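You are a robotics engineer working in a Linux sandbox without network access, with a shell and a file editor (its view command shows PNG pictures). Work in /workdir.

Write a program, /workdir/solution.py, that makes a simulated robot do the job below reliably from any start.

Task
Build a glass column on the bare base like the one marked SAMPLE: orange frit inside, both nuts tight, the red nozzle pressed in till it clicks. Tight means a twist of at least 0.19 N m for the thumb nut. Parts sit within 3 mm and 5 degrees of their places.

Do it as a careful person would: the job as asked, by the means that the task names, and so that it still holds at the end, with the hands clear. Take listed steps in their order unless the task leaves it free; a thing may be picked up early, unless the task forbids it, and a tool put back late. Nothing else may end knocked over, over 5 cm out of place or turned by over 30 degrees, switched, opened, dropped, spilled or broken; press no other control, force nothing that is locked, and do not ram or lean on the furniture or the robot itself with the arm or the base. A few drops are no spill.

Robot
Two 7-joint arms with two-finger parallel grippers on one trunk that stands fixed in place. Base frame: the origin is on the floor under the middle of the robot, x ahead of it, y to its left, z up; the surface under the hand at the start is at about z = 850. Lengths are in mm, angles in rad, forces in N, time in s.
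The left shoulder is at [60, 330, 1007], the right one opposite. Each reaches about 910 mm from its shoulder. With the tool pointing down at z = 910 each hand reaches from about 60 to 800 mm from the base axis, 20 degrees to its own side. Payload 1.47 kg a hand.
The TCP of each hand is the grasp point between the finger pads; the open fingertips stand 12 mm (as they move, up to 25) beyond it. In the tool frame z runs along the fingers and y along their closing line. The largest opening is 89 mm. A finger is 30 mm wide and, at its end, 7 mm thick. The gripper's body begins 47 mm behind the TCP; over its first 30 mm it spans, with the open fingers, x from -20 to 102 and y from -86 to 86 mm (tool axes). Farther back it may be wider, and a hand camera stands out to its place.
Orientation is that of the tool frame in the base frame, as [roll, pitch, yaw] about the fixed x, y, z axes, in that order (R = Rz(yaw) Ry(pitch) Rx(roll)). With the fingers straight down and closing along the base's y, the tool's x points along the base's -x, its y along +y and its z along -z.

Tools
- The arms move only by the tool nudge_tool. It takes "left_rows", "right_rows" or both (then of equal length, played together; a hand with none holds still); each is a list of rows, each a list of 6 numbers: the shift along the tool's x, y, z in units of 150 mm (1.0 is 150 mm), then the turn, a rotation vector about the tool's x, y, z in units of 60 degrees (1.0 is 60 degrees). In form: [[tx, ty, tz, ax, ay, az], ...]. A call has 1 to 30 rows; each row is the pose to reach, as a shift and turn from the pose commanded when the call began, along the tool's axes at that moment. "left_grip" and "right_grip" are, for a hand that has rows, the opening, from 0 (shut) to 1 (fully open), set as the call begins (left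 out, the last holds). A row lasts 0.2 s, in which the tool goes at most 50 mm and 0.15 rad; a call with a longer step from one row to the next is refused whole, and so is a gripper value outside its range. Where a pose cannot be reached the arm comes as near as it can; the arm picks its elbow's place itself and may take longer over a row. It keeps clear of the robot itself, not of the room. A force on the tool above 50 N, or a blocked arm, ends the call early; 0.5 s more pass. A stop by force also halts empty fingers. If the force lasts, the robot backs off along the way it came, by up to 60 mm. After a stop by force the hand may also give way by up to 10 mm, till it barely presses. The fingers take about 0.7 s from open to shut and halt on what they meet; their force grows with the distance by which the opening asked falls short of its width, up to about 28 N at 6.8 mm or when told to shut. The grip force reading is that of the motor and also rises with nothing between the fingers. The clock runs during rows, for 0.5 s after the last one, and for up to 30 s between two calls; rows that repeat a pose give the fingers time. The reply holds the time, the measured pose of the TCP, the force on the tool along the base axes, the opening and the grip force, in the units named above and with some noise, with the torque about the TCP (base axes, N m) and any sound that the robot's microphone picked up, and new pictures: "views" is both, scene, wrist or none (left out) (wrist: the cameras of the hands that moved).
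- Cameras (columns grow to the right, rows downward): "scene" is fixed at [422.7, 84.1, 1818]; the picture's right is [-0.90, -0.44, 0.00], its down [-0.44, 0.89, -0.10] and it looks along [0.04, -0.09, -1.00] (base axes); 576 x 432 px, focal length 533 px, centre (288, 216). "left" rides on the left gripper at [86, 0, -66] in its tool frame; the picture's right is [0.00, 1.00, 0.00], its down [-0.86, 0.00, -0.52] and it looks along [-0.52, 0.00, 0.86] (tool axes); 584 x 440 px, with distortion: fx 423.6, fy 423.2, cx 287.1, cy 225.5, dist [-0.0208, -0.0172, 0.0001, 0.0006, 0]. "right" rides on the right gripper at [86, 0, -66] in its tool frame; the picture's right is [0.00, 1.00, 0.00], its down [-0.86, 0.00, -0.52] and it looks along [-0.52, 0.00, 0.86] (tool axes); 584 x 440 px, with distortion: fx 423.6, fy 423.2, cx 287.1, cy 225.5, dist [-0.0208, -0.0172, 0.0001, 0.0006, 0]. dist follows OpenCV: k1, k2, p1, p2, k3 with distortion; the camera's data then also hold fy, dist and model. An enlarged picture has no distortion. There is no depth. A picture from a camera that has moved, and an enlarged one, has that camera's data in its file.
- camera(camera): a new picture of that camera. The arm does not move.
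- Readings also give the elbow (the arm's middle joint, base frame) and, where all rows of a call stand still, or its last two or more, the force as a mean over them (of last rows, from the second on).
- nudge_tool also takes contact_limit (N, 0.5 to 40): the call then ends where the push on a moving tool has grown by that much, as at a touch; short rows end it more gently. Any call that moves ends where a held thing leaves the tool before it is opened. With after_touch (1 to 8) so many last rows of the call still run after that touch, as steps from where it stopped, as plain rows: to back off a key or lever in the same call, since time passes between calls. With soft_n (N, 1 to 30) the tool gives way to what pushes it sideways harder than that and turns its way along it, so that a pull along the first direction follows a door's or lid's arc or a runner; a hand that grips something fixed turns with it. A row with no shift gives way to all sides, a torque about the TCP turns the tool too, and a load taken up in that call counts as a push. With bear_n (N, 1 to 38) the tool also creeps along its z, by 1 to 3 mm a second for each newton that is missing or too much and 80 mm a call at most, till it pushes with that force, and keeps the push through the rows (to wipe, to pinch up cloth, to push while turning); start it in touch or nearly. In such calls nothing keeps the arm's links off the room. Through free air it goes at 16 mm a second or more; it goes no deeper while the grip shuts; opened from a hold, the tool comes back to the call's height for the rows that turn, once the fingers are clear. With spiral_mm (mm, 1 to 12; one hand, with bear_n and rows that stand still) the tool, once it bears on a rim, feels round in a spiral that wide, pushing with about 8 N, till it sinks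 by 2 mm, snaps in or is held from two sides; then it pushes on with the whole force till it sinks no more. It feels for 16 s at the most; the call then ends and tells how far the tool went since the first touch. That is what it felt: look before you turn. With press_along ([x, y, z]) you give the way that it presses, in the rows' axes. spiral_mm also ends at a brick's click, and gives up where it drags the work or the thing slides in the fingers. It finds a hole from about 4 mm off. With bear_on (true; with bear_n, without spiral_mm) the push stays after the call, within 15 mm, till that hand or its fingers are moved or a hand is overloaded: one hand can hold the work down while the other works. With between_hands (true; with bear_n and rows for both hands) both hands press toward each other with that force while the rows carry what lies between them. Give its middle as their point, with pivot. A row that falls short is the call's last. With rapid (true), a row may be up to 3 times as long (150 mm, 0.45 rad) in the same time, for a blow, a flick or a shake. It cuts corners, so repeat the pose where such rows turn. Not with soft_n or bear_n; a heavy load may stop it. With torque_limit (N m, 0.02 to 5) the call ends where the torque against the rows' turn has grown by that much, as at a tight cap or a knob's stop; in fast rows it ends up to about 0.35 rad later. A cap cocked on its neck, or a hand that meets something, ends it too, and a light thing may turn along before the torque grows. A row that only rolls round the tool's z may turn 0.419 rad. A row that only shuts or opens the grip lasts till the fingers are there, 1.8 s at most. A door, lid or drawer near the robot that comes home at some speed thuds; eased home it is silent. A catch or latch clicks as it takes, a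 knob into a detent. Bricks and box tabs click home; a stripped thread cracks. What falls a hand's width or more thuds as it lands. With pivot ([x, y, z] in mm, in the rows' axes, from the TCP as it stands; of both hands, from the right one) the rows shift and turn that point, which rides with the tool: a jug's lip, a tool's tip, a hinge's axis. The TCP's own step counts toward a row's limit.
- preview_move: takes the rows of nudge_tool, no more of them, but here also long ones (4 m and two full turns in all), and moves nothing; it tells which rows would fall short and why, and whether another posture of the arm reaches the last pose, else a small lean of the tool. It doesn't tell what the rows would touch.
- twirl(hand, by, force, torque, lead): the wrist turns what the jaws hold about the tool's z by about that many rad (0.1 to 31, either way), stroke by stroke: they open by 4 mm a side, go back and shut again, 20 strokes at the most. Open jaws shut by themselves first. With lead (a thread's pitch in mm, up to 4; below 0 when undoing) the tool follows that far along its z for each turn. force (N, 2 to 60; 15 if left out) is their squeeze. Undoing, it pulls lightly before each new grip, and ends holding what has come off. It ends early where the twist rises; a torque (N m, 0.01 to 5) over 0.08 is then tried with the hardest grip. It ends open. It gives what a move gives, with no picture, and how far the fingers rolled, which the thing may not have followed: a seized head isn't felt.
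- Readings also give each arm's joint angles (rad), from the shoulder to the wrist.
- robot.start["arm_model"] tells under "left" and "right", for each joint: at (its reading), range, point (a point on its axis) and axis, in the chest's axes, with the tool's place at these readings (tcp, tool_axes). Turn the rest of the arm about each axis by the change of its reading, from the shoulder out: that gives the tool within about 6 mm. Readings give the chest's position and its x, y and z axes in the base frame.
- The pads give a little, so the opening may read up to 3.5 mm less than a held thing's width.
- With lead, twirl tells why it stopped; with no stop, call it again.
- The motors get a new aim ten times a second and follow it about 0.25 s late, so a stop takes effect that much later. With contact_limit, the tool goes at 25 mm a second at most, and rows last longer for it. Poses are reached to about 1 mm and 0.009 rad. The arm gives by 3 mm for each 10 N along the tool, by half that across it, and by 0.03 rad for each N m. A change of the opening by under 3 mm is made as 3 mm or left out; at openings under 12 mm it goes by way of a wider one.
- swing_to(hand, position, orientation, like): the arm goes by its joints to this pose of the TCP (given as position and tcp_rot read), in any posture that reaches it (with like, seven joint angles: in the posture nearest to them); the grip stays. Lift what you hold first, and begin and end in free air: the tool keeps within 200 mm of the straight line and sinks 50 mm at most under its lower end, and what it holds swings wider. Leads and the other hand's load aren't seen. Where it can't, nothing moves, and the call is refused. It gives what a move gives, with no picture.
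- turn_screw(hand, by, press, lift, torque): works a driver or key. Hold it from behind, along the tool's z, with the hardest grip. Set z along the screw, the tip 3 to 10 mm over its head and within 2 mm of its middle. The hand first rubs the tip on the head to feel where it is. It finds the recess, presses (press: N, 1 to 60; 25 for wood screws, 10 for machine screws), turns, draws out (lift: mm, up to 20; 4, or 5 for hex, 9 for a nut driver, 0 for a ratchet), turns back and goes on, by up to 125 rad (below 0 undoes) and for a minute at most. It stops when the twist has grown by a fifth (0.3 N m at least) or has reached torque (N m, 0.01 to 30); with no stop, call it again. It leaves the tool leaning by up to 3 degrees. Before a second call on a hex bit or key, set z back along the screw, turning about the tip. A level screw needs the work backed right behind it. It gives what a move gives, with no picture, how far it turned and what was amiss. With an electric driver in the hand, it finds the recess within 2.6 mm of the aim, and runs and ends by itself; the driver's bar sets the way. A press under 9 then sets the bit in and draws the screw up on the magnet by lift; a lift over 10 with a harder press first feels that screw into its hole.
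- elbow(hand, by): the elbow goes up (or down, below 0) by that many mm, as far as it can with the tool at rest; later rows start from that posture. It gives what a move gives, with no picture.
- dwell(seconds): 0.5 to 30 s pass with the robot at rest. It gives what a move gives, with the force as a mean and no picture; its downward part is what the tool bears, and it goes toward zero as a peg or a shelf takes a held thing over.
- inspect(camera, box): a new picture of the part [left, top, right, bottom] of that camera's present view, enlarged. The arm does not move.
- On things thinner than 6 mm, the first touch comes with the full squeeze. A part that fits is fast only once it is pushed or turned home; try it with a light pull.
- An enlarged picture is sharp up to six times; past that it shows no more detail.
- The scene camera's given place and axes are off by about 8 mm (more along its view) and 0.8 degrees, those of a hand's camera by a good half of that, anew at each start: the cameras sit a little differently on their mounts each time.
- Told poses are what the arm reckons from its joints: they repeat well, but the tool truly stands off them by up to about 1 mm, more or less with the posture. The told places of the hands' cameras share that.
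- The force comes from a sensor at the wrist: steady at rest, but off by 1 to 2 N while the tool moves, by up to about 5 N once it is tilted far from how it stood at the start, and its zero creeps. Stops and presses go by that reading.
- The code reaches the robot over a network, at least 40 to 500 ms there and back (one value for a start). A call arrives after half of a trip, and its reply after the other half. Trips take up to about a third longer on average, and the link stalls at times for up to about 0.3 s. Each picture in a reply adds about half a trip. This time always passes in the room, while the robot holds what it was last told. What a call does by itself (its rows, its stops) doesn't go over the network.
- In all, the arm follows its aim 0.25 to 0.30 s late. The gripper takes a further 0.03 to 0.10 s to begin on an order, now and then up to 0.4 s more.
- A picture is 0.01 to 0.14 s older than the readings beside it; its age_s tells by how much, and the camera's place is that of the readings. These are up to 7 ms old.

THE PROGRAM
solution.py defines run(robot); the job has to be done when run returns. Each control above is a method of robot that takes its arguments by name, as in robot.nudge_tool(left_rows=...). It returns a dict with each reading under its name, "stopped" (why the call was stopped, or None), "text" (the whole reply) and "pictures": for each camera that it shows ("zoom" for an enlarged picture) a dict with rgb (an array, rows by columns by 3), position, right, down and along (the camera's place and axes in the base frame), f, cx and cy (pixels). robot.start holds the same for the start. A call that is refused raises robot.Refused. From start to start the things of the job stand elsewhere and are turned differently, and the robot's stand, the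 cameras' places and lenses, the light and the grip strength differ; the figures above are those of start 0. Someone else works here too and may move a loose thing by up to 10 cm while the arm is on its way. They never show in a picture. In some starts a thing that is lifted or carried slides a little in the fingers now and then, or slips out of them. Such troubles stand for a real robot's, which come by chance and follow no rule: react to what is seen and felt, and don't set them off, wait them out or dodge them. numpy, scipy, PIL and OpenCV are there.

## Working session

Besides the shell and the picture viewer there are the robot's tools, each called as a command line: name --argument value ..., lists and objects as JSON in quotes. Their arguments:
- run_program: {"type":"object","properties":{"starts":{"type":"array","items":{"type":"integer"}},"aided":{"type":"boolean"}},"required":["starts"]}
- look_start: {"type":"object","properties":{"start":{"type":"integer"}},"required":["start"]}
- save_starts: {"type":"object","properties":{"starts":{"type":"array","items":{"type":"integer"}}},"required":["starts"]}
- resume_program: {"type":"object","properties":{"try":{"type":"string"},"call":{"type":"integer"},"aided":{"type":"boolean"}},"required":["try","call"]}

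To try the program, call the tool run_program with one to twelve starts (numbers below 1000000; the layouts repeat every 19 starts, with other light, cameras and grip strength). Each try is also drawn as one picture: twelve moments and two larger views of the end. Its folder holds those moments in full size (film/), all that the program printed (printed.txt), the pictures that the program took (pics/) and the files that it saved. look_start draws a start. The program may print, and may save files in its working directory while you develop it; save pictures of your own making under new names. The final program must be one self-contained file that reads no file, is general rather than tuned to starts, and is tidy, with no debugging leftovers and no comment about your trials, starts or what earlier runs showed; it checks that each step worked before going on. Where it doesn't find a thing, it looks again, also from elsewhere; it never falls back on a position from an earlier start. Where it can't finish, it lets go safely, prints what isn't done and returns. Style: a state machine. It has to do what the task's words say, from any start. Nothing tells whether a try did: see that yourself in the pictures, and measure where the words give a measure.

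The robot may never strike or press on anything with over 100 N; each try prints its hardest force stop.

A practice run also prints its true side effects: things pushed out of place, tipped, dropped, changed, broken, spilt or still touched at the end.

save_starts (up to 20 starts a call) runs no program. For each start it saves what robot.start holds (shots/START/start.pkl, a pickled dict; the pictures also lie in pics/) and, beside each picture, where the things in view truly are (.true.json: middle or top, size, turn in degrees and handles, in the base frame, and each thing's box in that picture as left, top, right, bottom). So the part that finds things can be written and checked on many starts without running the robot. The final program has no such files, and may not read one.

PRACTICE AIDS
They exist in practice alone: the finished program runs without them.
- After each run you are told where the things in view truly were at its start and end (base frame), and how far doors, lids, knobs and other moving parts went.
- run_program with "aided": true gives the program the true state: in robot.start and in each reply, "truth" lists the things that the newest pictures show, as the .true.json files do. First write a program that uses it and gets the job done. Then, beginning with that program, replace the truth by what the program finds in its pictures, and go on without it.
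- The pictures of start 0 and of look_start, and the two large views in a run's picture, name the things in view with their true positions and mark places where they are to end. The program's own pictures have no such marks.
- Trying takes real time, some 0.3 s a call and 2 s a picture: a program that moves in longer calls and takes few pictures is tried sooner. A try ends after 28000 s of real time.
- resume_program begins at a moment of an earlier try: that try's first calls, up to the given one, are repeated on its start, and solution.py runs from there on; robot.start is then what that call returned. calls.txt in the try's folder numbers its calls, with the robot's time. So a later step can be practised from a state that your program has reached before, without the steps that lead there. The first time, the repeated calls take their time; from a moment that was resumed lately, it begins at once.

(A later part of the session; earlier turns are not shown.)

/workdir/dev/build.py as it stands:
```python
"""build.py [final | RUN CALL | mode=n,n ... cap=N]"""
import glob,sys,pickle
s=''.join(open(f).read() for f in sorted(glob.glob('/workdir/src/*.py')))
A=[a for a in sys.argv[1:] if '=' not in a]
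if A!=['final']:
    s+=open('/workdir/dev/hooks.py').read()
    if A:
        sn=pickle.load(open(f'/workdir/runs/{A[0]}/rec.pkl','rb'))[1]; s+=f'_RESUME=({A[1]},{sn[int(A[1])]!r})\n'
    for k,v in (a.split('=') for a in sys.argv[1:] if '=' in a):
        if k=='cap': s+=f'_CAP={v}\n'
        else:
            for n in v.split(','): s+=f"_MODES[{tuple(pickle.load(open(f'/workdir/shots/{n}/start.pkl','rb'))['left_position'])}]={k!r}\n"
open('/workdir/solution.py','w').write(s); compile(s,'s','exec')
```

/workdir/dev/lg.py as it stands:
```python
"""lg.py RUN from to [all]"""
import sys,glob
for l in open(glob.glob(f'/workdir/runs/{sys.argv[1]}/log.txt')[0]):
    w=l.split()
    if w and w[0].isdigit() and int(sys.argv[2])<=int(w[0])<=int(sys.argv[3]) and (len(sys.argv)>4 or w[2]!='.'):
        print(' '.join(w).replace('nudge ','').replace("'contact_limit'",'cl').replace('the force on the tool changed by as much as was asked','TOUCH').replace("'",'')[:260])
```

```bash
cd /workdir; python3 dev/lg.py 041_start98 295 310 a | cut -c1-170;  python3 dev/lg.py 041_start98 340 360 a | cut -c1-170; python3 dev/build.py 040_start98 302 cap=600
```

```text
295 527 . r 1 {cl: 5} p [468.0, -129.6, 1036.7] F [-1.2, -1.0, 0.5] Mz -0.01 w 23.6 27.1
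296 528 . r 7 {cl: 3.0} p [468.3, -129.5, 1032.3] F [-0.6, -0.5, -0.2] Mz 0.0 w 23.6 26.3 row 6 (right hand): TOUCH
297 530 . r 4 {cl: 6} p [468.2, -129.7, 1026.8] F [-0.8, -0.7, 0.0] Mz 0.0 w 23.6 26.6
298 531 . r 5 {cl: 4} p [467.8, -130.5, 1023.1] F [-1.4, -0.5, 0.7] Mz 0.0 w 23.2 26.6 row 4 (right hand): TOUCH
299 532 . r 1 {right_grip: 0.44} p [468.2, -129.6, 1022.9] F [-0.8, -0.5, 0.1] Mz 0.0 w 39.5 0.1
300 534 . r 4 {cl: 5} p [467.9, -129.9, 1058.2] F [-0.8, -0.3, 0.1] Mz 0.0 w 39.5 0.0
300 534 CHECK 5
301 537 . swing r 0 p [505.9, -123.6, 1097.0] F [-0.4, -0.3, 0.4] Mz -0.01 w 39.5 0.1
302 538 . r 1 {right_grip: 1.0} p [505.2, -123.6, 1097.0] F [-0.8, -0.6, 0.0] Mz -0.02 w 88.9 0.0
303 539 . r 1 {views: wrist} p [505.2, -123.6, 1097.0] F [-0.5, -0.6, 0.2] Mz -0.02 w 88.9 0.1
304 540 . swing r 0 p [509.2, -120.3, 1094.5] F [-0.6, -0.5, -0.1] Mz 0.0 w 88.9 0.2
305 542 . swing r 0 p [511.5, -114.0, 1097.6] F [-1.3, 0.1, 0.3] Mz 0.0 w 88.9 0.1
306 542 . r 1 {views: wrist} p [511.4, -113.8, 1097.6] F [-1.3, 0.2, 0.2] Mz 0.0 w 88.9 0.1
306 542 base 2 base [ 494.4 -110.6 856.1] tilt 0.0 s 0.57 yaw 35.5
306 542 check thumb nut [ 466.8 -131.1 1001.8] tilt 0.0 s 0.75 off [-1.4 -0.7 0.1]
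306 542 SCREW 5
307 546 . swing r 0 p [466.8, -130.1, 1038.7] F [-0.8, -0.4, 0.2] Mz 0.0 w 88.9 0.0
308 548 . r 4 {right_grip: 0.4} p [467.9, -129.9, 1038.8] F [-1.0, -0.6, 0.4] Mz 0.0 w 35.7 0.0
309 549 . r 2 {cl: 5} p [467.4, -129.5, 1023.5] F [-0.7, -0.3, 0.3] Mz 0.01 w 35.7 0.1
310 610 . twirl r 0 {by: 17.0, lead: 1.0, torque: 0.12} p [466.7, -131.1, 1021.5] F [-0.4, -0.5, -0.4] Mz 0.01 w 38.0 0.2 {fingers rolled: 17.0, strokes: 7}
340 709 . l 1 {cl: 5} p [552.8, 218.4, 898.1] F [0.3, 0.1, -0.6] Mz 0.01 w 39.1 0.1
341 712 . l 11 {cl: 3.0} p [552.6, 218.7, 882.6] F [0.2, 0.1, -0.6] Mz 0.0 w 39.1 0.0
342 714 . l 4 {left_grip: 0.18} p [552.5, 218.6, 882.7] F [0.2, 0.2, -0.7] Mz 0.0 w 24.3 27.5
343 716 . l 4 {cl: 5} p [551.8, 219.0, 917.8] F [0.2, 0.3, -1.1] Mz 0.0 w 24.3 27.6
344 717 . l 1 {views: wrist} p [551.6, 219.2, 917.3] F [0.2, 0.3, -1.2] Mz -0.01 w 24.3 27.6
344 717 hand thumb nut [11. -0.1 22.8] moved [ 0.2 -0.1 0.3] pitch 0.2 s 0.62
344 717 PLAN 6
344 717 plan left thumb nut direct pitch -20 [11. -0.1 22.8]
344 717 INSERT 6
345 720 . l 12 p [551.8, 219.9, 1058.5] F [0.3, 0.4, -1.0] Mz 0.0 w 24.3 27.4
346 724 . l 17 p [553.8, 124.1, 1058.8] F [0.2, 0.3, -1.0] Mz -0.01 w 24.3 27.1
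347 726 . swing l 0 p [553.9, 124.4, 1059.0] F [0.2, 0.1, -0.9] Mz -0.01 w 24.3 27.5
348 730 . l 17 p [531.0, 22.9, 1053.9] F [0.3, 0.3, -1.1] Mz -0.01 w 24.3 27.2
349 731 . swing l 0 p [531.0, 22.9, 1054.1] F [0.2, 0.1, -1.1] Mz 0.0 w 24.3 27.5
350 735 . l 17 p [477.6, -84.5, 1056.9] F [0.2, 0.2, -1.0] Mz -0.01 w 24.3 27.8
351 736 . swing l 0 p [476.9, -83.5, 1056.8] F [0.1, 0.1, -1.0] Mz 0.0 w 24.3 27.4
352 736 . l 1 {views: wrist} p [476.9, -83.6, 1056.7] F [0.3, 0.2, -1.0] Mz 0.0 w 24.3 27.1
353 739 . l 9 p [565.8, -98.5, 1057.2] F [-0.2, 0.2, -0.8] Mz 0.0 w 24.3 27.5
354 740 . swing l 0 p [565.7, -98.6, 1058.8] F [0.2, 0.2, -1.2] Mz -0.01 w 24.3 27.5
355 741 . l 1 {views: wrist} p [565.7, -98.5, 1058.9] F [0.1, 0.2, -1.0] Mz -0.01 w 24.3 27.2
355 741 hand thumb nut [11. -0.1 22.8] moved [ 0. -0. -0.] pitch 0.2 s 0.59
355 741 base 2 base [ 494. -110.9 855.6] tilt 0.0 s 0.50 yaw 35.5
356 744 . l 9 p [520.7, -93.5, 1056.8] F [0.2, 0.0, -1.3] Mz -0.02 w 24.3 26.9
357 745 . swing l 0 p [520.7, -93.8, 1059.2] F [-0.1, -0.1, -1.0] Mz -0.01 w 24.3 27.8
358 746 . l 2 {cl: 5} p [520.9, -93.7, 1047.4] F [0.1, 0.0, -1.0] Mz -0.01 w 24.3 27.6
359 747 . l 1 {views: wrist} p [520.9, -93.9, 1046.1] F [0.1, 0.0, -1.0] Mz -0.02 w 24.3 27.1
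359 747 hand thumb nut [10.9 -0.1 22.6] moved [-0. -0. -0.2] pitch 1.0 s 0.62
359 747 base 3 base [ 494.1 -111.1 855.6] tilt 0.0 s 0.46 yaw 35.6
360 749 . l 1 {cl: 5} p [520.7, -93.8, 1041.6] F [0.0, 0.0, -0.8] Mz -0.02 w 24.3 27.1
```

resume_program --try "040_start98" --call 302

```text
start 98: the program ran to its end; ended at 630 s after 14 calls; force stops 0; side effects: none; picture: runs/042_start98/film.png
truly, at the start (base frame, mm): column base middle [495.0, -111.0, 927.0], turned -144.0 degrees; outlet block middle [391.0, -271.0, 866.0], turned -103.0 degrees; seal ring middle [544.0, -10.0, 854.0], turned 58.0 degrees; column tube middle [377.0, 217.0, 892.0], turned 143.0 degrees; frit middle [387.0, -73.0, 858.0], turned -52.0 degrees; inlet block middle [314.0, -43.0, 862.0], turned 29.0 degrees; thumb nut middle [552.0, 218.0, 858.0], turned -156.0 degrees; thumb nut middle [346.0, 73.0, 858.0], turned 45.0 degrees; inlet nozzle middle [503.0, -220.0, 865.0], turned 53.0 degrees; column parts board middle [487.0, 84.0, 858.0], turned -83.0 degrees; tube cap middle [650.0, 300.0, 964.0], turned 175.0 degrees; beaker middle [660.0, -20.0, 898.0], turned -90.0 degrees; tube cap middle [650.0, 342.0, 964.0], turned 175.0 degrees; beaker middle [680.0, 80.0, 886.0], turned -90.0 degrees; sample tube middle [650.0, 300.0, 910.0], turned 175.0 degrees; tube cap middle [650.0, 384.0, 964.0], turned 175.0 degrees
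truly, at the end (base frame, mm): column base middle [490.0, -121.0, 927.0], turned -148.0 degrees; outlet block middle [491.0, -121.0, 880.0], turned -148.0 degrees; inlet block middle [490.0, -121.0, 977.0], turned 32.0 degrees; thumb nut middle [552.0, 218.0, 858.0], turned -156.0 degrees; thumb nut middle [461.0, -139.0, 1000.0], turned 119.0 degrees; inlet nozzle middle [503.0, -220.0, 865.0], turned 53.0 degrees; dial middle [680.0, -130.0, 898.0], turned to 0.0 degrees (shut 0.0, open 355.0); sponge middle [650.0, -240.0, 866.0]; beaker middle [660.0, -20.0, 898.0], turned -90.0 degrees; kitchen timer middle [680.0, -130.0, 867.0], turned -90.0 degrees; column parts board middle [487.0, 84.0, 858.0], turned -83.0 degrees; beaker middle [680.0, 80.0, 886.0], turned -90.0 degrees
truly, parts that move: dial turns from 0 (shut) to 355 (open) degrees: 0 at the start, 0 to 0 on the way, 0 at the end
[317] CAP
real 76 cpu 1
```

```bash
cd /workdir; python3 dev/lg.py 042_start98 295 320 | cut -c1-170; cat src/10_geometry.py src/20_shapes.py | head -330
```

```text
302 550 CHECK 5
308 559 base 2 base [ 490.4 -120.4 856.3] tilt 0.0 s 0.54 yaw 31.5
308 559 check thumb nut [ 461.8 -139.1 1002.4] tilt 0.0 s 0.74 off [-1.2 -1. 0.4]
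308 559 SCREW 5
317 630 !! ution.py", line 1402, in follow
"""Builds a glass column on the bare base, like the sample.

The hand cameras survey the bench and are calibrated on what they see. Each part is then found
by colour and shape, looked at from close by, picked up, measured in the fingers, lowered onto
its seat by sight and touch, and checked there. The thumb nuts are run down and tightened in
turns, and the nozzle is pressed in until it clicks.

The job is the state machine ColumnBuilder at the end of this file.
"""

import contextlib
import copy
import dataclasses
import enum
import functools
import itertools

import cv2
import numpy as np
from scipy import ndimage
from scipy.spatial.transform import Rotation

X, Y, Z = np.eye(3)
DEG = np.pi / 180


# ---------------------------------------------------------------------------
# Geometry. A pose is a 4 x 4 matrix; lengths are in mm.
# ---------------------------------------------------------------------------

def length(v):
    return np.linalg.norm(v, axis=-1)


def unit(v):
    v = np.asarray(v, float)
    return v / np.maximum(length(v)[..., None], 1e-9)


def dot(a, b):
    return (a * b).sum(-1)


def flat(v):
    return v * (X + Y)


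def turn(vector):
    return Rotation.from_rotvec(vector).as_matrix()


def turn_vector(rotation):
    return Rotation.from_matrix(rotation).as_rotvec()


def angle(a, b):
    return np.arccos(np.clip(dot(unit(a), unit(b)), -1, 1))


def angle_about(axis, a, b):
    return np.arctan2(dot(np.cross(a, b), axis), dot(a, b))


def revolve(v, axis, by):
    """Turn vectors about axes that are square to them."""
    return v * np.cos(by)[..., None] + np.cross(axis, v) * np.sin(by)[..., None]


def swing(a, b):
    """The rotation vector of the shortest turn from direction a to b."""
    return unit(np.cross(a, b)) * angle(a, b)


def heading(azimuth):
    return np.array([np.cos(azimuth), np.sin(azimuth), 0.0])


def azimuth_of(v):
    return float(np.arctan2(v[1], v[0]))


def pose(position=(0, 0, 0), rotation=np.eye(3)):
    result = np.eye(4)
    result[:3, :3] = rotation
    result[:3, 3] = position
    return result


def turning(vector):
    return pose(rotation=turn(vector))


def inverse(p):
    return pose(-p[:3, :3].T @ p[:3, 3], p[:3, :3].T)


def shifted(p, by):
    return pose(p[:3, 3] + by, p[:3, :3])


def nudged(p, step):
    """The pose after a shift and a turn about its own origin, both along the base's axes."""
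    return pose(p[:3, 3] + step[:3], turn(step[3:]) @ p[:3, :3])


def step_between(a, b):
    """The step that nudges pose a into pose b."""
    return np.r_[b[:3, 3] - a[:3, 3], turn_vector(b[:3, :3] @ a[:3, :3].T)]


def apply(p, points):
    return np.asarray(points) @ p[:3, :3].T + p[:3, 3]


def lattice(*axes):
    return np.stack(np.meshgrid(*axes, indexing="ij"), -1).reshape(-1, len(axes)).astype(float)


# ---------------------------------------------------------------------------
# Shapes, used both to recognise things and to keep clear of them.
# ---------------------------------------------------------------------------

def segment(a, b, step):
    """Points along a straight edge, each with the edge's direction."""
    a, b = np.asarray(a, float), np.asarray(b, float)
    count = max(1, int(round(length(b - a) / step)))
    share = (np.arange(count)[:, None] + 0.5) / count
    return np.hstack([a + share * (b - a), np.tile(unit(b - a), (count, 1))])


class Box:
    def __init__(self, low, high):
        self.middle = (np.array(low, float) + high) / 2
        self.half = abs(np.array(high, float) - low) / 2
        self.corners = self.middle + self.half * lattice(*[(-1, 1)] * 3)

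    def moved(self, by):
        return Box(self.middle + by - self.half, self.middle + by + self.half)

    def depth(self, points):
        return (self.half - abs(points - self.middle)).min(-1)

    def creases(self):
        return [segment(a, b, 2.5) for a, b in itertools.combinations(self.corners, 2)
                if np.count_nonzero(a - b) == 1]

    def flanks(self, eye):
        return []

    def skin(self, step):
        points = lattice(*[np.linspace(-1, 1, int(np.ceil(2 * h / step)) + 1) for h in self.half])
        return self.middle + self.half * points[abs(points).max(1) == 1]


class Lathe:
    """A turned shape: (radius, z) pairs from the bottom up, about an upright axis at x."""

    def __init__(self, *profile, x=0.0):
        self.radii, self.levels = np.array(profile, float).T
        self.foot = x * X
        self.corners = np.vstack([self.circle(r, z, 24)[:, :3] for r, z in profile])

    def moved(self, by):
        return Lathe(*zip(self.radii, self.levels + by[2]), x=self.foot[0] + by[0])

    def circle(self, radius, level, count):
        around = np.arange(count) * 2 * np.pi / count
        out = np.c_[np.cos(around), np.sin(around), 0 * around]
        return np.hstack([self.foot + radius * out + level * Z, np.cross(Z, out)])

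    def depth(self, points):
        x, y, z = np.moveaxis(points - self.foot, -1, 0)
        return np.min([np.interp(z, self.levels, self.radii) - np.hypot(x, y),
                       z - self.levels[0], self.levels[-1] - z], axis=0)

    def creases(self):
        return [self.circle(r, z, int(12 + 3 * r)) for r, z in zip(self.radii, self.levels)]

    def flanks(self, eye):
        """The lines along which the straight stretches are seen edge on from the eye."""
        lines = []
        toward = flat(eye - self.foot)
        for radius, next_radius, low, high in zip(self.radii, self.radii[1:],
                                                  self.levels, self.levels[1:]):
            if radius == next_radius and radius < length(toward):
                for side in (-1, 1):
                    way = heading(azimuth_of(toward) + side * np.arccos(radius / length(toward)))
                    foot = self.foot + radius * way
                    lines.append(segment(foot + low * Z, foot + high * Z, 1 + (high - low) / 70))
        return lines

    def skin(self, step):
        low, high = self.levels[[0, -1]]
        return np.vstack([self.circle(np.interp(z, self.levels, self.radii), z, 24)[:, :3]
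                          for z in np.linspace(low, high, int(np.ceil((high - low) / step)) + 1)])


class Solid:
    """A union of boxes and turned shapes, less its bores."""

    def __init__(self, *pieces, bores=(), clear=False):
        self.pieces, self.bores, self.clear = pieces, tuple(bores), clear
        self.corners = np.vstack([piece.corners for piece in pieces])
        self.radius = length(self.corners).max()

    def moved(self, by):
        return Solid(*[piece.moved(by) for piece in self.pieces],
                     bores=[bore.moved(by) for bore in self.bores])

    def joined(self, other):
        return Solid(*self.pieces, *other.pieces, bores=self.bores + other.bores)

    def creases(self):
        return np.vstack([line for piece in self.pieces + self.bores for line in piece.creases()])

    def skin(self):
        return np.vstack([piece.skin(4) for piece in self.pieces])

    def hulls(self, place):
        """The corners of each convex piece, with the solid at that pose."""
        return [apply(place, piece.corners) for piece in self.pieces]

    def edges(self, eye):
        """Points and directions of the edges that are in sight from the eye."""
        lines = np.vstack([self.creases] + [line for piece in self.pieces + self.bores
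                                            for line in piece.flanks(eye)])
        if not self.clear:
            steps = np.geomspace(0.5, 2 * self.radius, 12 + int(self.radius / 4))
            sight = lines[:, :3] + steps[:, None, None] * unit(eye - lines[:, :3])
            inside = np.any([piece.depth(sight) > 0.05 for piece in self.pieces], axis=0)
            for bore in self.bores:
                inside &= bore.depth(sight) < -0.05
            lines = lines[~inside.any(0)]
        return lines[:, :3], lines[:, 3:]


def tip_reach(opening):
    """How far the fingertips stand beyond the TCP; the fingers swing on 55 mm links."""
    return np.sqrt(55 ** 2 - (opening / 2 - 9) ** 2) - 30.0


@functools.lru_cache(maxsize=None)
def fingers(opening):
    """The fingers with their links, in the tool frame."""
    half, tip = opening / 2, tip_reach(opening)
    return Solid(*[Box((-width, side * inner, tip - back), (width, side * outer, tip - front))
                   for side in (-1, 1) for width, inner, outer, front, back in
                   ((15.5, half, half + 7, 0, 39), (8, half + 7, half + 10.5, 7, 22),
                    (8, half + 7, half + 13.5, 22, 39), (15, half, half + 20, 38, 74),
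                    (9, half + 20, half + 34, 49, 74), (7, half + 34, 56 + 0.68 * half, 57, 90))])


@functools.lru_cache(maxsize=None)
def hand(opening):
    """The fingers, the gripper's body, the camera and the arm's last link, in the tool frame."""
    return Solid(*fingers(opening).pieces, Box((-15, -25, -48), (15, 25, -15)),
                 Box((-25, -50, -72), (25, 50, -48)), Box((-29, -50, -98), (29, 50, -72)),
                 Box((-38, -50, -150), (38, 50, -98)), Box((-56, -17, -115), (-30, 17, -79)),
                 Box((25, -12, -120), (74, 12, -86)), Box((73, -15, -96), (105, 15, -62)),
                 Lathe((50, -300), (50, -150)))


BULGE = Lathe((15, -65), (45, -50), (65, -15), (65, 15))     # several of these cover the forearm


# ---------------------------------------------------------------------------
# The parts, and the order in which they go together.
# ---------------------------------------------------------------------------

ROD_X = 33.0            # each rod stands this far from the column's axis
ROD_TOP = 148.0         # over the middle of the base plate
NUT_HOME = 140.0        # a tight nut's middle over that of the base plate
THREAD_PITCH = 1.0
TIGHT_TWIST = 0.3       # N m, safely over the 0.19 that makes a thumb nut tight


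def at_rods(*profile):
    return [Lathe(*profile, x=x) for x in (-ROD_X, ROD_X)]


@dataclasses.dataclass(frozen=True, eq=False)
class Kind:
    """A kind of thing. Its frame lies in its middle, with z up as it sits in the column."""
    name: str
    colour: str
    solid: Solid
    width: float = 0.0          # between the pads
    squeeze: float = 7.0        # by how much the grip is asked to fall short of the width
    tip_levels: tuple = ()      # the z down to which the fingertips may reach, the best first
    round: bool = True
    reversible: bool = False    # the same either way up


PLATE = Box((-56, -42, -7), (56, 42, 7))
BARE_BASE = Solid(PLATE, *at_rods((3, 7), (3, ROD_TOP - 1), (2, ROD_TOP)))
BASE = Kind("base", "slate", Solid(PLATE), round=False)
BOARD = Kind("parts board", "grey", Solid(Box((-80, -80, -8), (80, 80, 8))), round=False)
OUTLET = Kind("outlet block", "white",
              Solid(Box((-45, -16, -16), (45, 16, 0)), Lathe((7.5, 0), (7.5, 14.5), (6, 16)),
                    bores=at_rods((3.3, -16), (3.3, 0))),
              width=32, tip_levels=(-12, -8, -5), round=False)
RING = Kind("seal ring", "black",
            Solid(Lathe((13.9, -3.8), (13.9, 3.8)), bores=[Lathe((8, -3.8), (8, 3.8))]),
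            width=28, squeeze=3.3, tip_levels=(-2.5, -1.5), reversible=True)
TUBE = Kind("glass tube", "glass",
            Solid(Lathe((12, -42.5), (12, 42.5)), bores=[Lathe((7.9, -42.5), (7.9, 42.5))],
                  clear=True),
            width=24, squeeze=6, tip_levels=(15, 25), reversible=True)
FRIT = Kind("frit", "orange", Solid(Lathe((6, -8), (7.2, -6.8), (7.2, 6.8), (6, 8))),
            width=14.4, squeeze=5, tip_levels=(-1.5, 1), reversible=True)
INLET = Kind("inlet block", "blue",
             Solid(Box((-45, -16, -4), (45, 16, 12)), Lathe((6, -12), (7.5, -10.5), (7.5, -4)),
                   bores=[*at_rods((3.3, -4), (3.3, 12)), Lathe((2.8, 2), (2.8, 12))]),
             width=32, tip_levels=(-1, 3, 6, 7.5), round=False)
NUT = Kind("thumb nut", "black",
           Solid(Lathe((12.5, -3), (12.5, 8)), Lathe((6.7, -8), (6.7, -3)),
                 bores=[Lathe((3.3, -8), (3.3, 8))]),
           width=25, squeeze=9, tip_levels=(-4, -1, 2))
NOZZLE = Kind("nozzle", "red",
              Solid(Lathe((7, -7.5), (7, 12.5), (4.2, 15.5)), Lathe((2.55, -15.3), (2.55, -7.5))),
              width=14, squeeze=14, tip_levels=(-4, 1, 4))


@dataclasses.dataclass(frozen=True, eq=False)
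class Fitting:
    """How a part goes onto its host, in the host's frame."""
    kind: Kind
    seat: np.ndarray    # where its middle comes to rest
```

```bash
cd /workdir; sed -n 234,270p src/20_shapes.py; cat src/30_views.py src/35_find.py src/40_calib.py
```

```text
def assembly(fittings):
    """The base with those parts on it."""
    solid = BARE_BASE
    for fitting in fittings:
        middle = flat(fitting.seat) + NUT_HOME * Z if fitting.kind is NUT else fitting.seat
        solid = solid.joined(fitting.kind.solid.moved(middle))
    return solid


@dataclasses.dataclass(eq=False)
class Thing:
    kind: Kind
    pose: np.ndarray
    score: float = 0.0  # how well the pictures bear it out; 0 while it is missing

    @property
    def middle(self):
        return self.pose[:3, 3]

    @property
    def tilt(self):
        tilt = angle(self.pose[:3, 2], Z)
        return min(tilt, np.pi - tilt) if self.kind.reversible else tilt

    def hulls(self):
        return self.kind.solid.hulls(self.pose)


@dataclasses.dataclass(eq=False)
class Load(Thing):
    """A thing in the fingers, with its pose in the tool frame."""
    width: float = 0.0


# ---------------------------------------------------------------------------
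# Pictures, and fitting shapes to them.
# ---------------------------------------------------------------------------

# Ranges of lightness, redness and blueness, see View.shades.
COLOURS = {
    "bench": ((-0.22, 0.16), (-0.022, 0.3), (-0.2, 0.045)),
    "glass": ((-0.3, 0.03), (-0.09, -0.016), (-0.05, 0.075)),
    "grey": ((-0.2, 0.16), (-0.1, -0.01), (0.075, 0.22)),
    "white": ((0.13, 2), (-0.1, 0.03), (0.03, 0.22)),
    "slate": ((-1.2, -0.25), (-0.24, -0.075), (0.1, 0.34)),
    "black": ((-4, -0.56), (-0.09, 0.09), (-0.12, 0.22)),
    "blue": ((-2, 0.1), (-2, -0.15), (0.36, 2)),
    "red": ((-3, -0.3), (0.45, 3), (-0.25, 0.3)),
    "orange": ((-2, 0.2), (0.3, 0.95), (-3, -0.38)),
}
GRAIN = 64
MOUNT = pose((86.4, 0, -66.2), turn(-0.5433 * Y) @ turn(np.pi / 2 * Z))     # a camera's usual seat


def blur(image, sigma):
    return cv2.GaussianBlur(np.asarray(image, np.float32), (0, 0), sigma)


def dilate(image, radius):
    disc = cv2.getStructuringElement(cv2.MORPH_ELLIPSE, (2 * radius + 1,) * 2)
    return cv2.dilate(image, disc)


def sample(image, pixels):
    return cv2.remap(image, pixels.astype(np.float32), None, cv2.INTER_LINEAR)


def fill_hull(image, pixels, value):
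    outline = cv2.convexHull(np.int32(np.round(16 * np.clip(pixels, -2e4, 2e4))))
    cv2.fillConvexPoly(image, outline, float(value), shift=4)


class Camera:
    """What is learned about a hand's camera: its pose in the tool frame, and its colour cast."""

    def __init__(self):
        self.mount = MOUNT
        self.bench_tint = np.zeros(3)


class View:
    """One picture, undistorted, with the pose of the tool that it was taken from."""

    def __init__(self, picture, camera, tcp=None, covers=()):
        self.camera = camera
        self.covers = covers        # the hulls of the fingers and their load, in the tool frame
        self.lens = np.array([[picture["f"], 0, picture["cx"] - 0.5],
                              [0, picture.get("fy", picture["f"]), picture["cy"] - 0.5],
                              [0, 0, 1]])
        self.rgb = np.ascontiguousarray(picture["rgb"], np.uint8)
        if picture.get("dist") is not None:
            self.rgb = cv2.undistort(self.rgb, self.lens, np.array(picture["dist"], float))
        axes = np.c_[picture["right"], picture["down"], picture["along"]]
        self.tool = pose(picture["position"], turn(turn_vector(axes))) @ inverse(MOUNT)
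        if tcp is not None:         # the arm's own reading is truer than the camera's told place
            self.tool[:3, 3] = tcp
        self.size = np.array(self.rgb.shape[1::-1])

    @property
    def pose(self):
        return self.tool @ self.camera.mount

    def project(self, points):
        seen = apply(inverse(self.pose), points) @ self.lens.T
        return seen[..., :2] / np.maximum(seen[..., 2:], 1.0)

    def pixel_mm(self, point):
        return max(apply(inverse(self.pose), point)[2], 1.0) / self.lens[0, 0]

    def planes(self, pixels, normals):
        """For lines in the picture, the normals of their planes through the camera."""
        return unit(np.c_[normals, -(normals * pixels).sum(1)] @ self.lens)

    def silhouette(self, hulls, margin):
        image = np.zeros(self.rgb.shape[:2], np.uint8)
        for corners in hulls:
            if apply(inverse(self.pose), corners)[:, 2].min() > 5:
                fill_hull(image, self.project(corners), 1)
        return dilate(image, margin) > 0

    def clear(self):
        """The pixels that show the room rather than the hand."""
        covered = self.silhouette([apply(self.tool, corners) for corners in self.covers], 7)
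        return np.pad(~covered[3:-3, 3:-3], 3)

    def uncovered(self):
        """The same view, for looking at what is in the hand."""
        view = copy.copy(self)
        view.clear = np.pad(np.ones_like(self.clear)[3:-3, 3:-3], 3)
        return view

    def shows(self, pixels):
        columns, rows = np.moveaxis(np.clip(pixels, 0, self.size - 1).astype(int), -1, 0)
        return self.clear[rows, columns]

    def slopes(self):
        """The colour gradients along columns and rows; the picture's grain counts as GRAIN."""
        smooth = blur(self.rgb, 0.7)
        across, down = cv2.Scharr(smooth, -1, 1, 0), cv2.Scharr(smooth, -1, 0, 1)
        scale = GRAIN / float(max(np.median(length(across[::3, ::3])), 8))
        return np.int16(across * scale), np.int16(down * scale)

    def contrast(self, pixels, across):
        """For rows of pixels, the slope across their edges, and how clearly it is an edge's."""
        dx, dy = (sample(slope, pixels) / np.float32(GRAIN) for slope in self.slopes)
        cos, sin = across.T[..., None, None].astype(np.float32)
        strength = length(dx * cos + dy * sin)
        return strength, np.maximum(strength - 2 * length(dy * cos - dx * sin) - 0.5, 0)

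    def shades(self):
        """Lightness, redness and blueness against the bench nearby, as thousandths of logarithms."""
        colour = np.log(blur(self.rgb, 0.8) + 8) - self.camera.bench_tint.astype(np.float32)
        light = colour.mean(-1, keepdims=True)
        bench = length(colour - light)[..., None] < 0.035
        level = np.percentile(light[bench] if bench.mean() > 0.03 else light, 70)
        bench = (bench & (abs(light - level) < 0.35)).astype(np.float32)
        coarse = cv2.resize(np.dstack([bench * (colour - level), bench]), None, fx=0.125, fy=0.125,
                            interpolation=cv2.INTER_AREA)
        coarse = blur(coarse, 3.5) + 0.05 * blur(coarse, 12)
        colour -= level + cv2.resize(coarse[..., :3] / (coarse[..., 3:] + 1e-3), tuple(self.size))
        red, green, blue = np.moveaxis(colour, -1, 0)
        return np.int16(np.rint(1000 * np.dstack([green, red - green, blue - green])))

    def mask(self, colour):
        low, high = 1000 * np.array(COLOURS[colour], float).T
        return (cv2.inRange(self.shades, low, high) > 0) & self.clear


@dataclasses.dataclass
class Match:
    """Points of a shape, each paired with the plane of sight in which it was seen."""
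    view: View
    points: np.ndarray
    planes: np.ndarray
    weights: np.ndarray

    def terms(self, place, slack):
        """Misses in mm, their weights, and their derivatives by the thing's and camera's pose."""
        camera = self.view.pose
        world = apply(place, self.points)
        local = apply(inverse(camera), world)
        planes = self.planes @ camera[:3, :3].T
        miss = (self.planes * local).sum(1)
        pixel = self.view.pixel_mm(place[:3, 3])
        weights = self.weights / (1 + (miss / max(slack, 0.5 * pixel)) ** 2) ** 2
        return (miss, weights / (0.03 + 0.1 * pixel) ** 2,
                np.c_[planes, np.cross(world - place[:3, 3], planes)],
                -np.c_[self.planes, np.cross(local, self.planes)])


def visible_edges(solid, place, view):
    return solid.edges(apply(inverse(place), view.pose[:3, 3]))


def project_edges(view, points, directions, place):
    """The pixels of edge points, and the directions across their edges in the picture."""
    pixels = view.project(apply(place, points))
    along = unit(view.project(apply(place, points + 0.1 * directions)) - pixels)
    return pixels, along[:, ::-1] * [1, -1]


def match_edges(view, points, directions, place, span):
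    """Pair edge points with the nearest clear edge in the picture, up to span mm across."""
    pixels, across = project_edges(view, points, directions, place)
    span = min(max(span / view.pixel_mm(place[:3, 3]), 1.2), 100)
    offsets = np.arange(-int(span) - 2, int(span) + 3)
    strength, clarity = view.contrast(pixels[:, None] + offsets[:, None] * across[:, None], across)
    before, here, after = strength[:, :-2], strength[:, 1:-1], strength[:, 2:]
    found = offsets[1:-1] + 0.5 * (after - before) / np.maximum(2 * here - before - after, 1e-6)
    clarity = clarity[:, 1:-1] * (here >= np.maximum(before, after))
    nearness = np.exp(-np.minimum((found / span) ** 2, 50))
    best = np.arange(len(points)), np.argmax(nearness * clarity / (clarity + 8), axis=1)
    weights = (nearness * clarity / (clarity + 1))[best] * view.shows(pixels)
    seen = pixels + np.clip(found[best], -2 * span, 2 * span)[:, None] * across
    return Match(view, points, view.planes(seen, across), weights / len(points))


def leeway(across, height, tilt, spin):
    """How firmly a fit is held to its first guess: the inverse variances of a pose."""
    return np.diag(1 / np.array([across, across, height, tilt, tilt, spin]) ** 2)


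def improve(place, matches, slack, guess, firmness):
    """One robust least-squares step toward the matches."""
    normal, pull = firmness.copy(), firmness @ step_between(guess, place)
    for match in matches:
        miss, weights, slope, _ = match.terms(place, slack)
        normal += slope.T * weights @ slope
        pull += slope.T @ (weights * miss)
    return nudged(place, -np.linalg.solve(normal, pull))


def edge_counts(solid, place, view):
    """How many of the shape's edge points are found, are in the picture, and face the camera."""
    points, directions = visible_edges(solid, place, view)
    found = match_edges(view, points, directions, place, 0.6).weights.sum()
    return len(points) * np.array([found, view.shows(view.project(apply(place, points))).mean(), 1])


def edge_support(solid, place, views):
    """The share of the shape's edges that the pictures show."""
    counts = np.reshape([edge_counts(solid, place, view) for view in views], (-1, 3))
    found, shown, _ = (counts / counts[:, 2:]).sum(0)
    return found / max(shown, 0.3)


def fit_edges(solid, guess, views, firmness, span=2.5):
    """The pose near the guess that lays the shape's edges on the pictures', and its support."""
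    place = guess
    for stage in np.geomspace(span, 0.5, 3):
        edges = [visible_edges(solid, place, view) for view in views]
        for _ in range(3):
            matches = [match_edges(view, *edge, place, stage) for view, edge in zip(views, edges)]
            for _ in range(2):
                place = improve(place, matches, 0.7 * stage, guess, firmness)
    return place, edge_support(solid, place, views)


def scan_edges(solid, guess, views, shifts):
    """The guess after that shift at which most of its edges meet some, and a rough score."""
    scores = np.zeros(len(shifts))
    for view in views:
        points, directions = visible_edges(solid, guess, view)
        across = project_edges(view, points, directions, guess)[1]
        pixels = view.project(apply(guess, points)[:, None] + shifts)
        clarity = view.contrast(pixels, across)[1] * view.shows(pixels)
        scores += (clarity / (clarity + 2)).mean(0) / len(views)
    return shifted(guess, shifts[scores.argmax()]), scores.max()


# ---------------------------------------------------------------------------
# Finding things in pictures taken from several sides.
# ---------------------------------------------------------------------------

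class Grid:
    """Square cells over all that the hands can reach; x runs down the rows, y along them."""

    LOW, SIZE = np.array([100.0, -650.0]), np.array([900, 1300])

    def __init__(self, step):
        self.step = step
        self.shape = tuple(int(n) for n in self.SIZE / step)
        self.first = self.LOW + step / 2

    def cells(self, points):
        return (points[..., :2] - self.first) / self.step

    def point(self, cell, level):
        return np.r_[self.first + self.step * np.asarray(cell), level]

    def gather(self, views, images, levels):
        """For each level and cell, the sum over the views of what the images show there."""
        total = np.zeros((len(levels), *self.shape), np.float32)
        rows, columns = np.ogrid[:self.shape[0], :self.shape[1]]
        for view, image in zip(views, images):
            image = np.float32(image & view.clear)
            for layer, level in zip(total, levels):
                warp = view.lens @ inverse(view.pose)[:3] @ [
                    [0, self.step, self.first[0]], [self.step, 0, self.first[1]],
                    [0, 0, level], [0, 0, 1]]
                ahead = warp[2, 0] * columns > -warp[2, 1] * rows - warp[2, 2]
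                layer += ahead * cv2.warpPerspective(image, warp, self.shape[::-1],
                                                     flags=cv2.INTER_LINEAR | cv2.WARP_INVERSE_MAP)
        return total


def views_of(kind, middle, views, most=6):
    """The nearest views that show the whole of a thing at that place."""
    radius = 15 if kind is TUBE else 0.8 * kind.solid.radius
    outline = middle + radius * np.array([0 * X, X, -X, Y, -Y])
    shares = [view.shows(view.project(outline)).mean() for view in views]
    least = 1 if shares.count(1) >= 3 else 0.5
    return sorted([view for view, share in zip(views, shares) if share >= least],
                  key=lambda view: view.pixel_mm(middle))[:most]


def colour_spots(kind, views, bench_level):
    """Places where the views agree on a patch of the kind's colour and size, the best first."""
    grid, glass = Grid(2.5), kind is TUBE
    levels = bench_level + (np.arange(6, 84, 9) if glass else np.arange(3, 48, 4))
    masks = [view.mask(kind.colour) for view in views]
    voters = [mask | view.mask("bench") if glass else view.clear
              for view, mask in zip(views, masks)]
    votes = grid.gather(views, masks, levels) / (grid.gather(views, voters, levels) + 1)
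    size = (5 if glass else 0.35 * kind.solid.radius) / grid.step
    plan = votes.mean(0) if glass else (votes ** 2).max(0)
    contrast = blur(plan, size) - blur(plan, 2.5 * size)
    peaks = np.argwhere((contrast == ndimage.maximum_filter(contrast, int(3 * size) + 2))
                        & (contrast > 0.05))
    spots, reach = [], int(2.5 * size)
    for i, j in sorted(peaks, key=lambda peak: -contrast[tuple(peak)]):
        column = votes[:, max(i - reach, 0):i + reach + 1, max(j - reach, 0):j + reach + 1]
        level = np.average(levels, weights=(column ** 3).sum((1, 2)) ** 3 + 1e-9)
        spots.append(grid.point((i, j), level))
    halves = [] if kind.round else itertools.combinations(spots[:4], 2)     # a block may be half hidden
    return [(a + b) / 2 for a, b in halves if length(a - b) < 1.5 * kind.solid.radius] + spots


def colour_patch(kind, middle, view):
    """The pixels of the kind's colour round a place, and which of them are not cut off."""
    radius = (kind.solid.radius + 8) / view.pixel_mm(middle)
    centre = view.project(middle)
    corner = np.maximum(centre - radius, 0).astype(int)
    window = tuple(slice(low, low + int(2 * radius) + 2) for low in corner[::-1])
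    mask = ndimage.binary_opening(view.mask(kind.colour)[window])
    labels = ndimage.label(mask)[0][mask]
    pixels = np.argwhere(mask)[:, ::-1] + corner
    apart = length(pixels - centre)
    near = np.bincount(labels[apart < 0.6 * radius], minlength=labels.max(initial=0) + 1)
    keep = (near[labels] > max(0.2 * near.max(), 15)) & (apart < radius)
    whole = (apart < radius - 1.5) & ndimage.binary_erosion(view.clear[window], iterations=2)[mask]
    return pixels[keep], whole[keep]


def outline_planes(kind, middle, view):
    """Planes of sight that graze the kind's colour patch, with their weights."""
    ways = np.array([heading(a)[:2] for a in np.arange(20) * np.pi / 10])
    pixels, whole = colour_patch(kind, middle, view)
    if not len(pixels):
        return np.zeros((len(ways), 3)), np.zeros(len(ways))
    outmost = np.argmax(pixels @ ways.T, axis=0)
    return (view.planes(pixels[outmost] + 0.3 * ways, ways) @ view.pose[:3, :3].T,
            1.0 * whole[outmost])


def attitudes(kind):
    """Rotations that sample the ways in which the kind may lie."""
    if kind.round:
        return [turn(yaw * DEG * Z) @ turn(tilt * DEG * Y)
                for tilt in range(0, 91 if kind.reversible else 181, 45)
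                for yaw in range(0, 360 if tilt % 180 else 1, 45)]
    leans = [roll * DEG * X for roll in range(0, 360, 45)] + [side * 90 * DEG * Y for side in (-1, 1)]
    return [turn(yaw * DEG * Z) @ turn(lean) for lean in leans for yaw in range(0, 180, 45)]


def squaring(place):
    """The least turn that sets one of the pose's axes plumb."""
    axis = place[:3, np.argmax(abs(place[2, :3]))]
    return swing(axis * np.sign(axis[2]), Z)


def outline_fits(kind, middle, views):
    """Poses at which the kind's outline matches its colour patches, with their mean miss in mm."""
    planes, weights = zip(*[outline_planes(kind, middle, view) for view in views])
    offsets = np.concatenate([p @ view.pose[:3, 3] for p, view in zip(planes, views)])
    planes, weights = np.vstack(planes), np.concatenate(weights)
    fits = []
    for rotation in attitudes(kind) if weights.mean() > 0.3 else ():
        place = pose(middle, rotation)
        firmness = leeway(10, 10, 0.002 if length(squaring(place)) < DEG else 0.15, 0.3)
        for slack in np.geomspace(10, 1.5, 9):
            corners = apply(place, kind.solid.corners)
            touching = corners[np.argmax(corners @ planes.T, axis=0)]
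            miss = (touching * planes).sum(1) - offsets
            trust = weights / (1 + (miss / slack) ** 2) ** 2 / len(views)
            slope = np.c_[planes, np.cross(touching - place[:3, 3], planes)]
            place = nudged(place, -np.linalg.solve(slope.T * trust @ slope + firmness,
                                                   slope.T @ (trust * miss)))
        fits.append((place, np.average(np.minimum(abs(miss), 4), weights=weights)))
    distinct = []
    for place, miss in sorted(fits, key=lambda fit: fit[1]):
        if miss < 3.3 and not any(alike(kind, place, other) for other, _ in distinct):
            distinct.append((place, miss))
    return distinct


def alike(kind, a, b):
    """Whether two poses put the kind in about the same attitude."""
    along = a[:3, 2] @ b[:3, 2]
    return ((abs(along) if kind.reversible else along) > np.cos(8 * DEG)
            and (kind.round or abs(a[:3, 0] @ b[:3, 0]) > np.cos(8 * DEG)))


def refit(kind, guess, views, span=2.5, rise=1.5):
    """The thing near a guessed pose; one that stands nearly square is taken to stand square."""
    place, score = fit_edges(kind.solid, guess, views, leeway(5, rise, 0.1, 0.1), span)
    if length(squaring(place)) < (8 if kind.round else 4) * DEG:
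        square = nudged(place, np.r_[0, 0, 0, squaring(place)])
        place, score = fit_edges(kind.solid, square, views, leeway(5, rise, 1e-4, 0.1), 1.0)
    return Thing(kind, place, score)


def recognise(kind, middle, views, hover):
    """The thing that best explains the views of a place.

    hover(kind, pose) tells how far a thing would be from resting on anything.
    """
    views = views_of(kind, middle, views)
    best = Thing(kind, pose(middle))
    if len(views) < 2:
        return best
    fits = outline_fits(kind, middle, views)
    if kind.round:
        fits.append((pose(middle), 0.0 if kind is TUBE else 1.0))
    else:                       # shaded sides make a block look tilted
        fits += [(nudged(place, np.r_[0, 0, 0, squaring(place)]), miss) for place, miss in fits[:3]]
    shifts = lattice(*[np.arange(-6, 6.1, 1.5)] * 2, [0])
    guesses = []
    for place, miss in fits:
        if abs(hover(kind, place)) > 2:
            place = shifted(place, -hover(kind, place) * Z)
        place, score = scan_edges(kind.solid, place, views, shifts)
        guesses.append((score - 0.04 * miss, miss, place))
    for _, miss, guess in sorted(guesses, key=lambda guess: -guess[0])[:4]:
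        thing = refit(kind, guess, views)
        thing.score -= (0.04 * miss + 0.01 * thing.tilt + 0.05 * length(squaring(thing.pose))
                        + 0.04 * max(abs(hover(kind, thing.pose)) - 2.5, 0))
        best = max(best, thing, key=lambda thing: thing.score)
    return best


def find_slabs(kind, views, bench_level):
    """Plates of that kind lying on the bench, told by their rims: the rest may be covered."""
    grid, half = Grid(2.5), kind.solid.pieces[0].half
    top = [bench_level + 1.5 * half[2]]
    votes = (grid.gather(views, [view.mask(kind.colour) for view in views], top)[0]
             / (grid.gather(views, [view.clear for view in views], top)[0] + 0.5))
    offsets = grid.step * lattice(*[np.arange(-55, 56)] * 2, [0])
    best, yaws = np.zeros((2, *grid.shape))
    for yaw in np.arange(0, 180, 3) * DEG:
        depth = (half - abs(offsets @ turn(yaw * Z)))[:, :2].min(1).reshape(111, 111)
        rim, beyond = abs(depth - 5) < 5, abs(depth + 6) < 5
        score = cv2.filter2D(votes, -1, rim / rim.sum() - beyond / beyond.sum())
        best, yaws = np.maximum(best, score), np.where(score > best, yaw, yaws)
    slabs = []
    for cell in np.argwhere((best == ndimage.maximum_filter(best, 45)) & (best > 0.25)):
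        guess = pose(grid.point(cell, bench_level + half[2]), turn(yaws[tuple(cell)] * Z))
        slabs.append(refit(kind, guess, views_of(kind, guess[:3, 3], views), 4))
    return slabs


# ---------------------------------------------------------------------------
# Calibration of the cameras.
# ---------------------------------------------------------------------------

def finger_outline(opening):
    """The straight edges of the open fingers that a hand camera sees against the bench."""
    half, tip = opening / 2, tip_reach(opening)
    ends = [((-15, half, tip - 13), (-15, half, tip - 6)),
            ((-10, half, tip - 1), (10, half, tip - 1)),
            ((16, half + 7, tip - 13), (16, half + 7, tip - 5))]
    lines = np.vstack([segment(np.multiply(a, mirror), np.multiply(b, mirror), 0.5)
                       for a, b in ends for mirror in ((1, 1, 1), (1, -1, 1))])
    return lines[:, :3], lines[:, 3:]


def calibrate_on_fingers(views, opening):
    """Seat a hand camera by its own fingers, which are what stays dark in all its pictures."""
    camera = views[0].camera
    brightest = np.sort([view.rgb.mean(-1) for view in views], axis=0)[-2:].mean(0)
    dark, light = np.percentile(brightest, [4, 40])
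    cutout = np.clip(2 * (brightest - dark) / (light - dark) - 0.5, 0, 1)
    view = View({"rgb": np.dstack([255 * cutout] * 3), "f": 1, "cx": 0, "cy": 0,
                 **dict(zip(("right", "down", "along", "position"), MOUNT[:3].T))}, camera)
    view.lens = views[0].lens
    camera.mount, tool = MOUNT, np.eye(4)
    for span in (16, 16, 12, 8, 6, 4, 2, 1, 0.5):
        match = match_edges(view, *finger_outline(opening), tool, span)
        for _ in range(3):
            tool = improve(tool, [match], span, np.eye(4), leeway(10, 10, 0.004, 0.004))
    camera.mount = inverse(tool) @ MOUNT
    return match


def calibrate_colour(views):
    """The bench makes up most of what is bright in the pictures."""
    colours = np.log(np.vstack([view.rgb[::4, ::4].reshape(-1, 3) for view in views]) + 8.0)
    light = colours.mean(1, keepdims=True)
    tints = (colours - light)[light[:, 0] > np.percentile(light, 55)]
    tint = np.median(tints[tints[:, 2] < np.percentile(tints[:, 2], 70)], axis=0)
    views[0].camera.bench_tint = np.median(tints[abs(tints - tint).max(1) < 0.04], axis=0)


def match_middle(thing, view, span):
    pixels, whole = colour_patch(thing.kind, thing.middle, view)
    centre = pixels.mean(0) if len(pixels) else np.zeros(2)
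    return Match(view, np.zeros((2, 3)), view.planes(centre, np.eye(2)),
                 np.full(2, 0.1 * (len(pixels) > 0 and whole.all())))


def match_shape(thing, view, span):
    return match_edges(view, *visible_edges(thing.kind.solid, thing.pose, view), thing.pose, span)


def calibrate_on_things(things, views, finger_matches, matcher, spans):
    """Refine the hand cameras' seats and the things' poses together."""
    cameras = [match.view.camera for match in finger_matches]
    count = 6 * (len(cameras) + len(things))
    for span in spans:
        pairs = [(match, None) for match in finger_matches]
        pairs += [(matcher(thing, view, span), index) for index, thing in enumerate(things)
                  for view in views_of(thing.kind, thing.middle, views, len(views))]
        for _ in range(2):
            normal = np.kron(np.eye(count // 6), leeway(5, 5, 0.1, 0.1))
            pull = np.zeros(count)
            for match, index in pairs:
                place = np.eye(4) if index is None else things[index].pose
                miss, weights, by_thing, slope = match.terms(place, span)
                columns = 6 * cameras.index(match.view.camera) + np.arange(6)
                if index is not None:
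                    columns = np.r_[columns, 6 * (len(cameras) + index) + np.arange(6)]
                    slope = np.c_[slope, by_thing]
                normal[np.ix_(columns, columns)] += slope.T * weights @ slope
                pull[columns] += slope.T @ (weights * miss)
            steps = -np.linalg.solve(normal, pull).reshape(-1, 6)
            for camera, step in zip(cameras, steps):
                camera.mount = camera.mount @ pose(step[:3], turn(step[3:]))
            for thing, step in zip(things, steps[len(cameras):]):
                thing.pose = nudged(thing.pose, step)


def calibrate(bench, views_by_hand, openings):
    """Calibrate the hand cameras on their fingers, then on colour patches, then on edges."""
    for views in views_by_hand:
        calibrate_colour(views)
    finger_matches = list(map(calibrate_on_fingers, views_by_hand, openings))
    views = sum(views_by_hand, [])
    patches = [Thing(kind, pose(spot)) for kind, count in ((FRIT, 1), (NOZZLE, 1), (NUT, 3), (INLET, 1))
               for spot in colour_spots(kind, views, bench.level)[:count]]
    calibrate_on_things(patches, views, finger_matches, match_middle, (8, 5, 3, 2))
    bench.take_stock(views)
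    things = [thing for thing in (bench.base, bench.board, *bench.loose)
              if thing.score and thing.kind is not TUBE]
    calibrate_on_things(things, views, finger_matches, match_shape, (2, 1, 0.7, 0.5))
    feet = [np.vstack(thing.hulls())[:, 2].min() for thing in things]
    off = np.median([foot - bench.level for foot in feet if abs(foot - bench.level) < 8] + [0])
    bench.level += float(off * off ** 2 / (off ** 2 + 6))       # a millimetre or two is mostly noise
```

```bash
cd /workdir; python3 dev/build.py cap=2800
```

```text
(no output)
```

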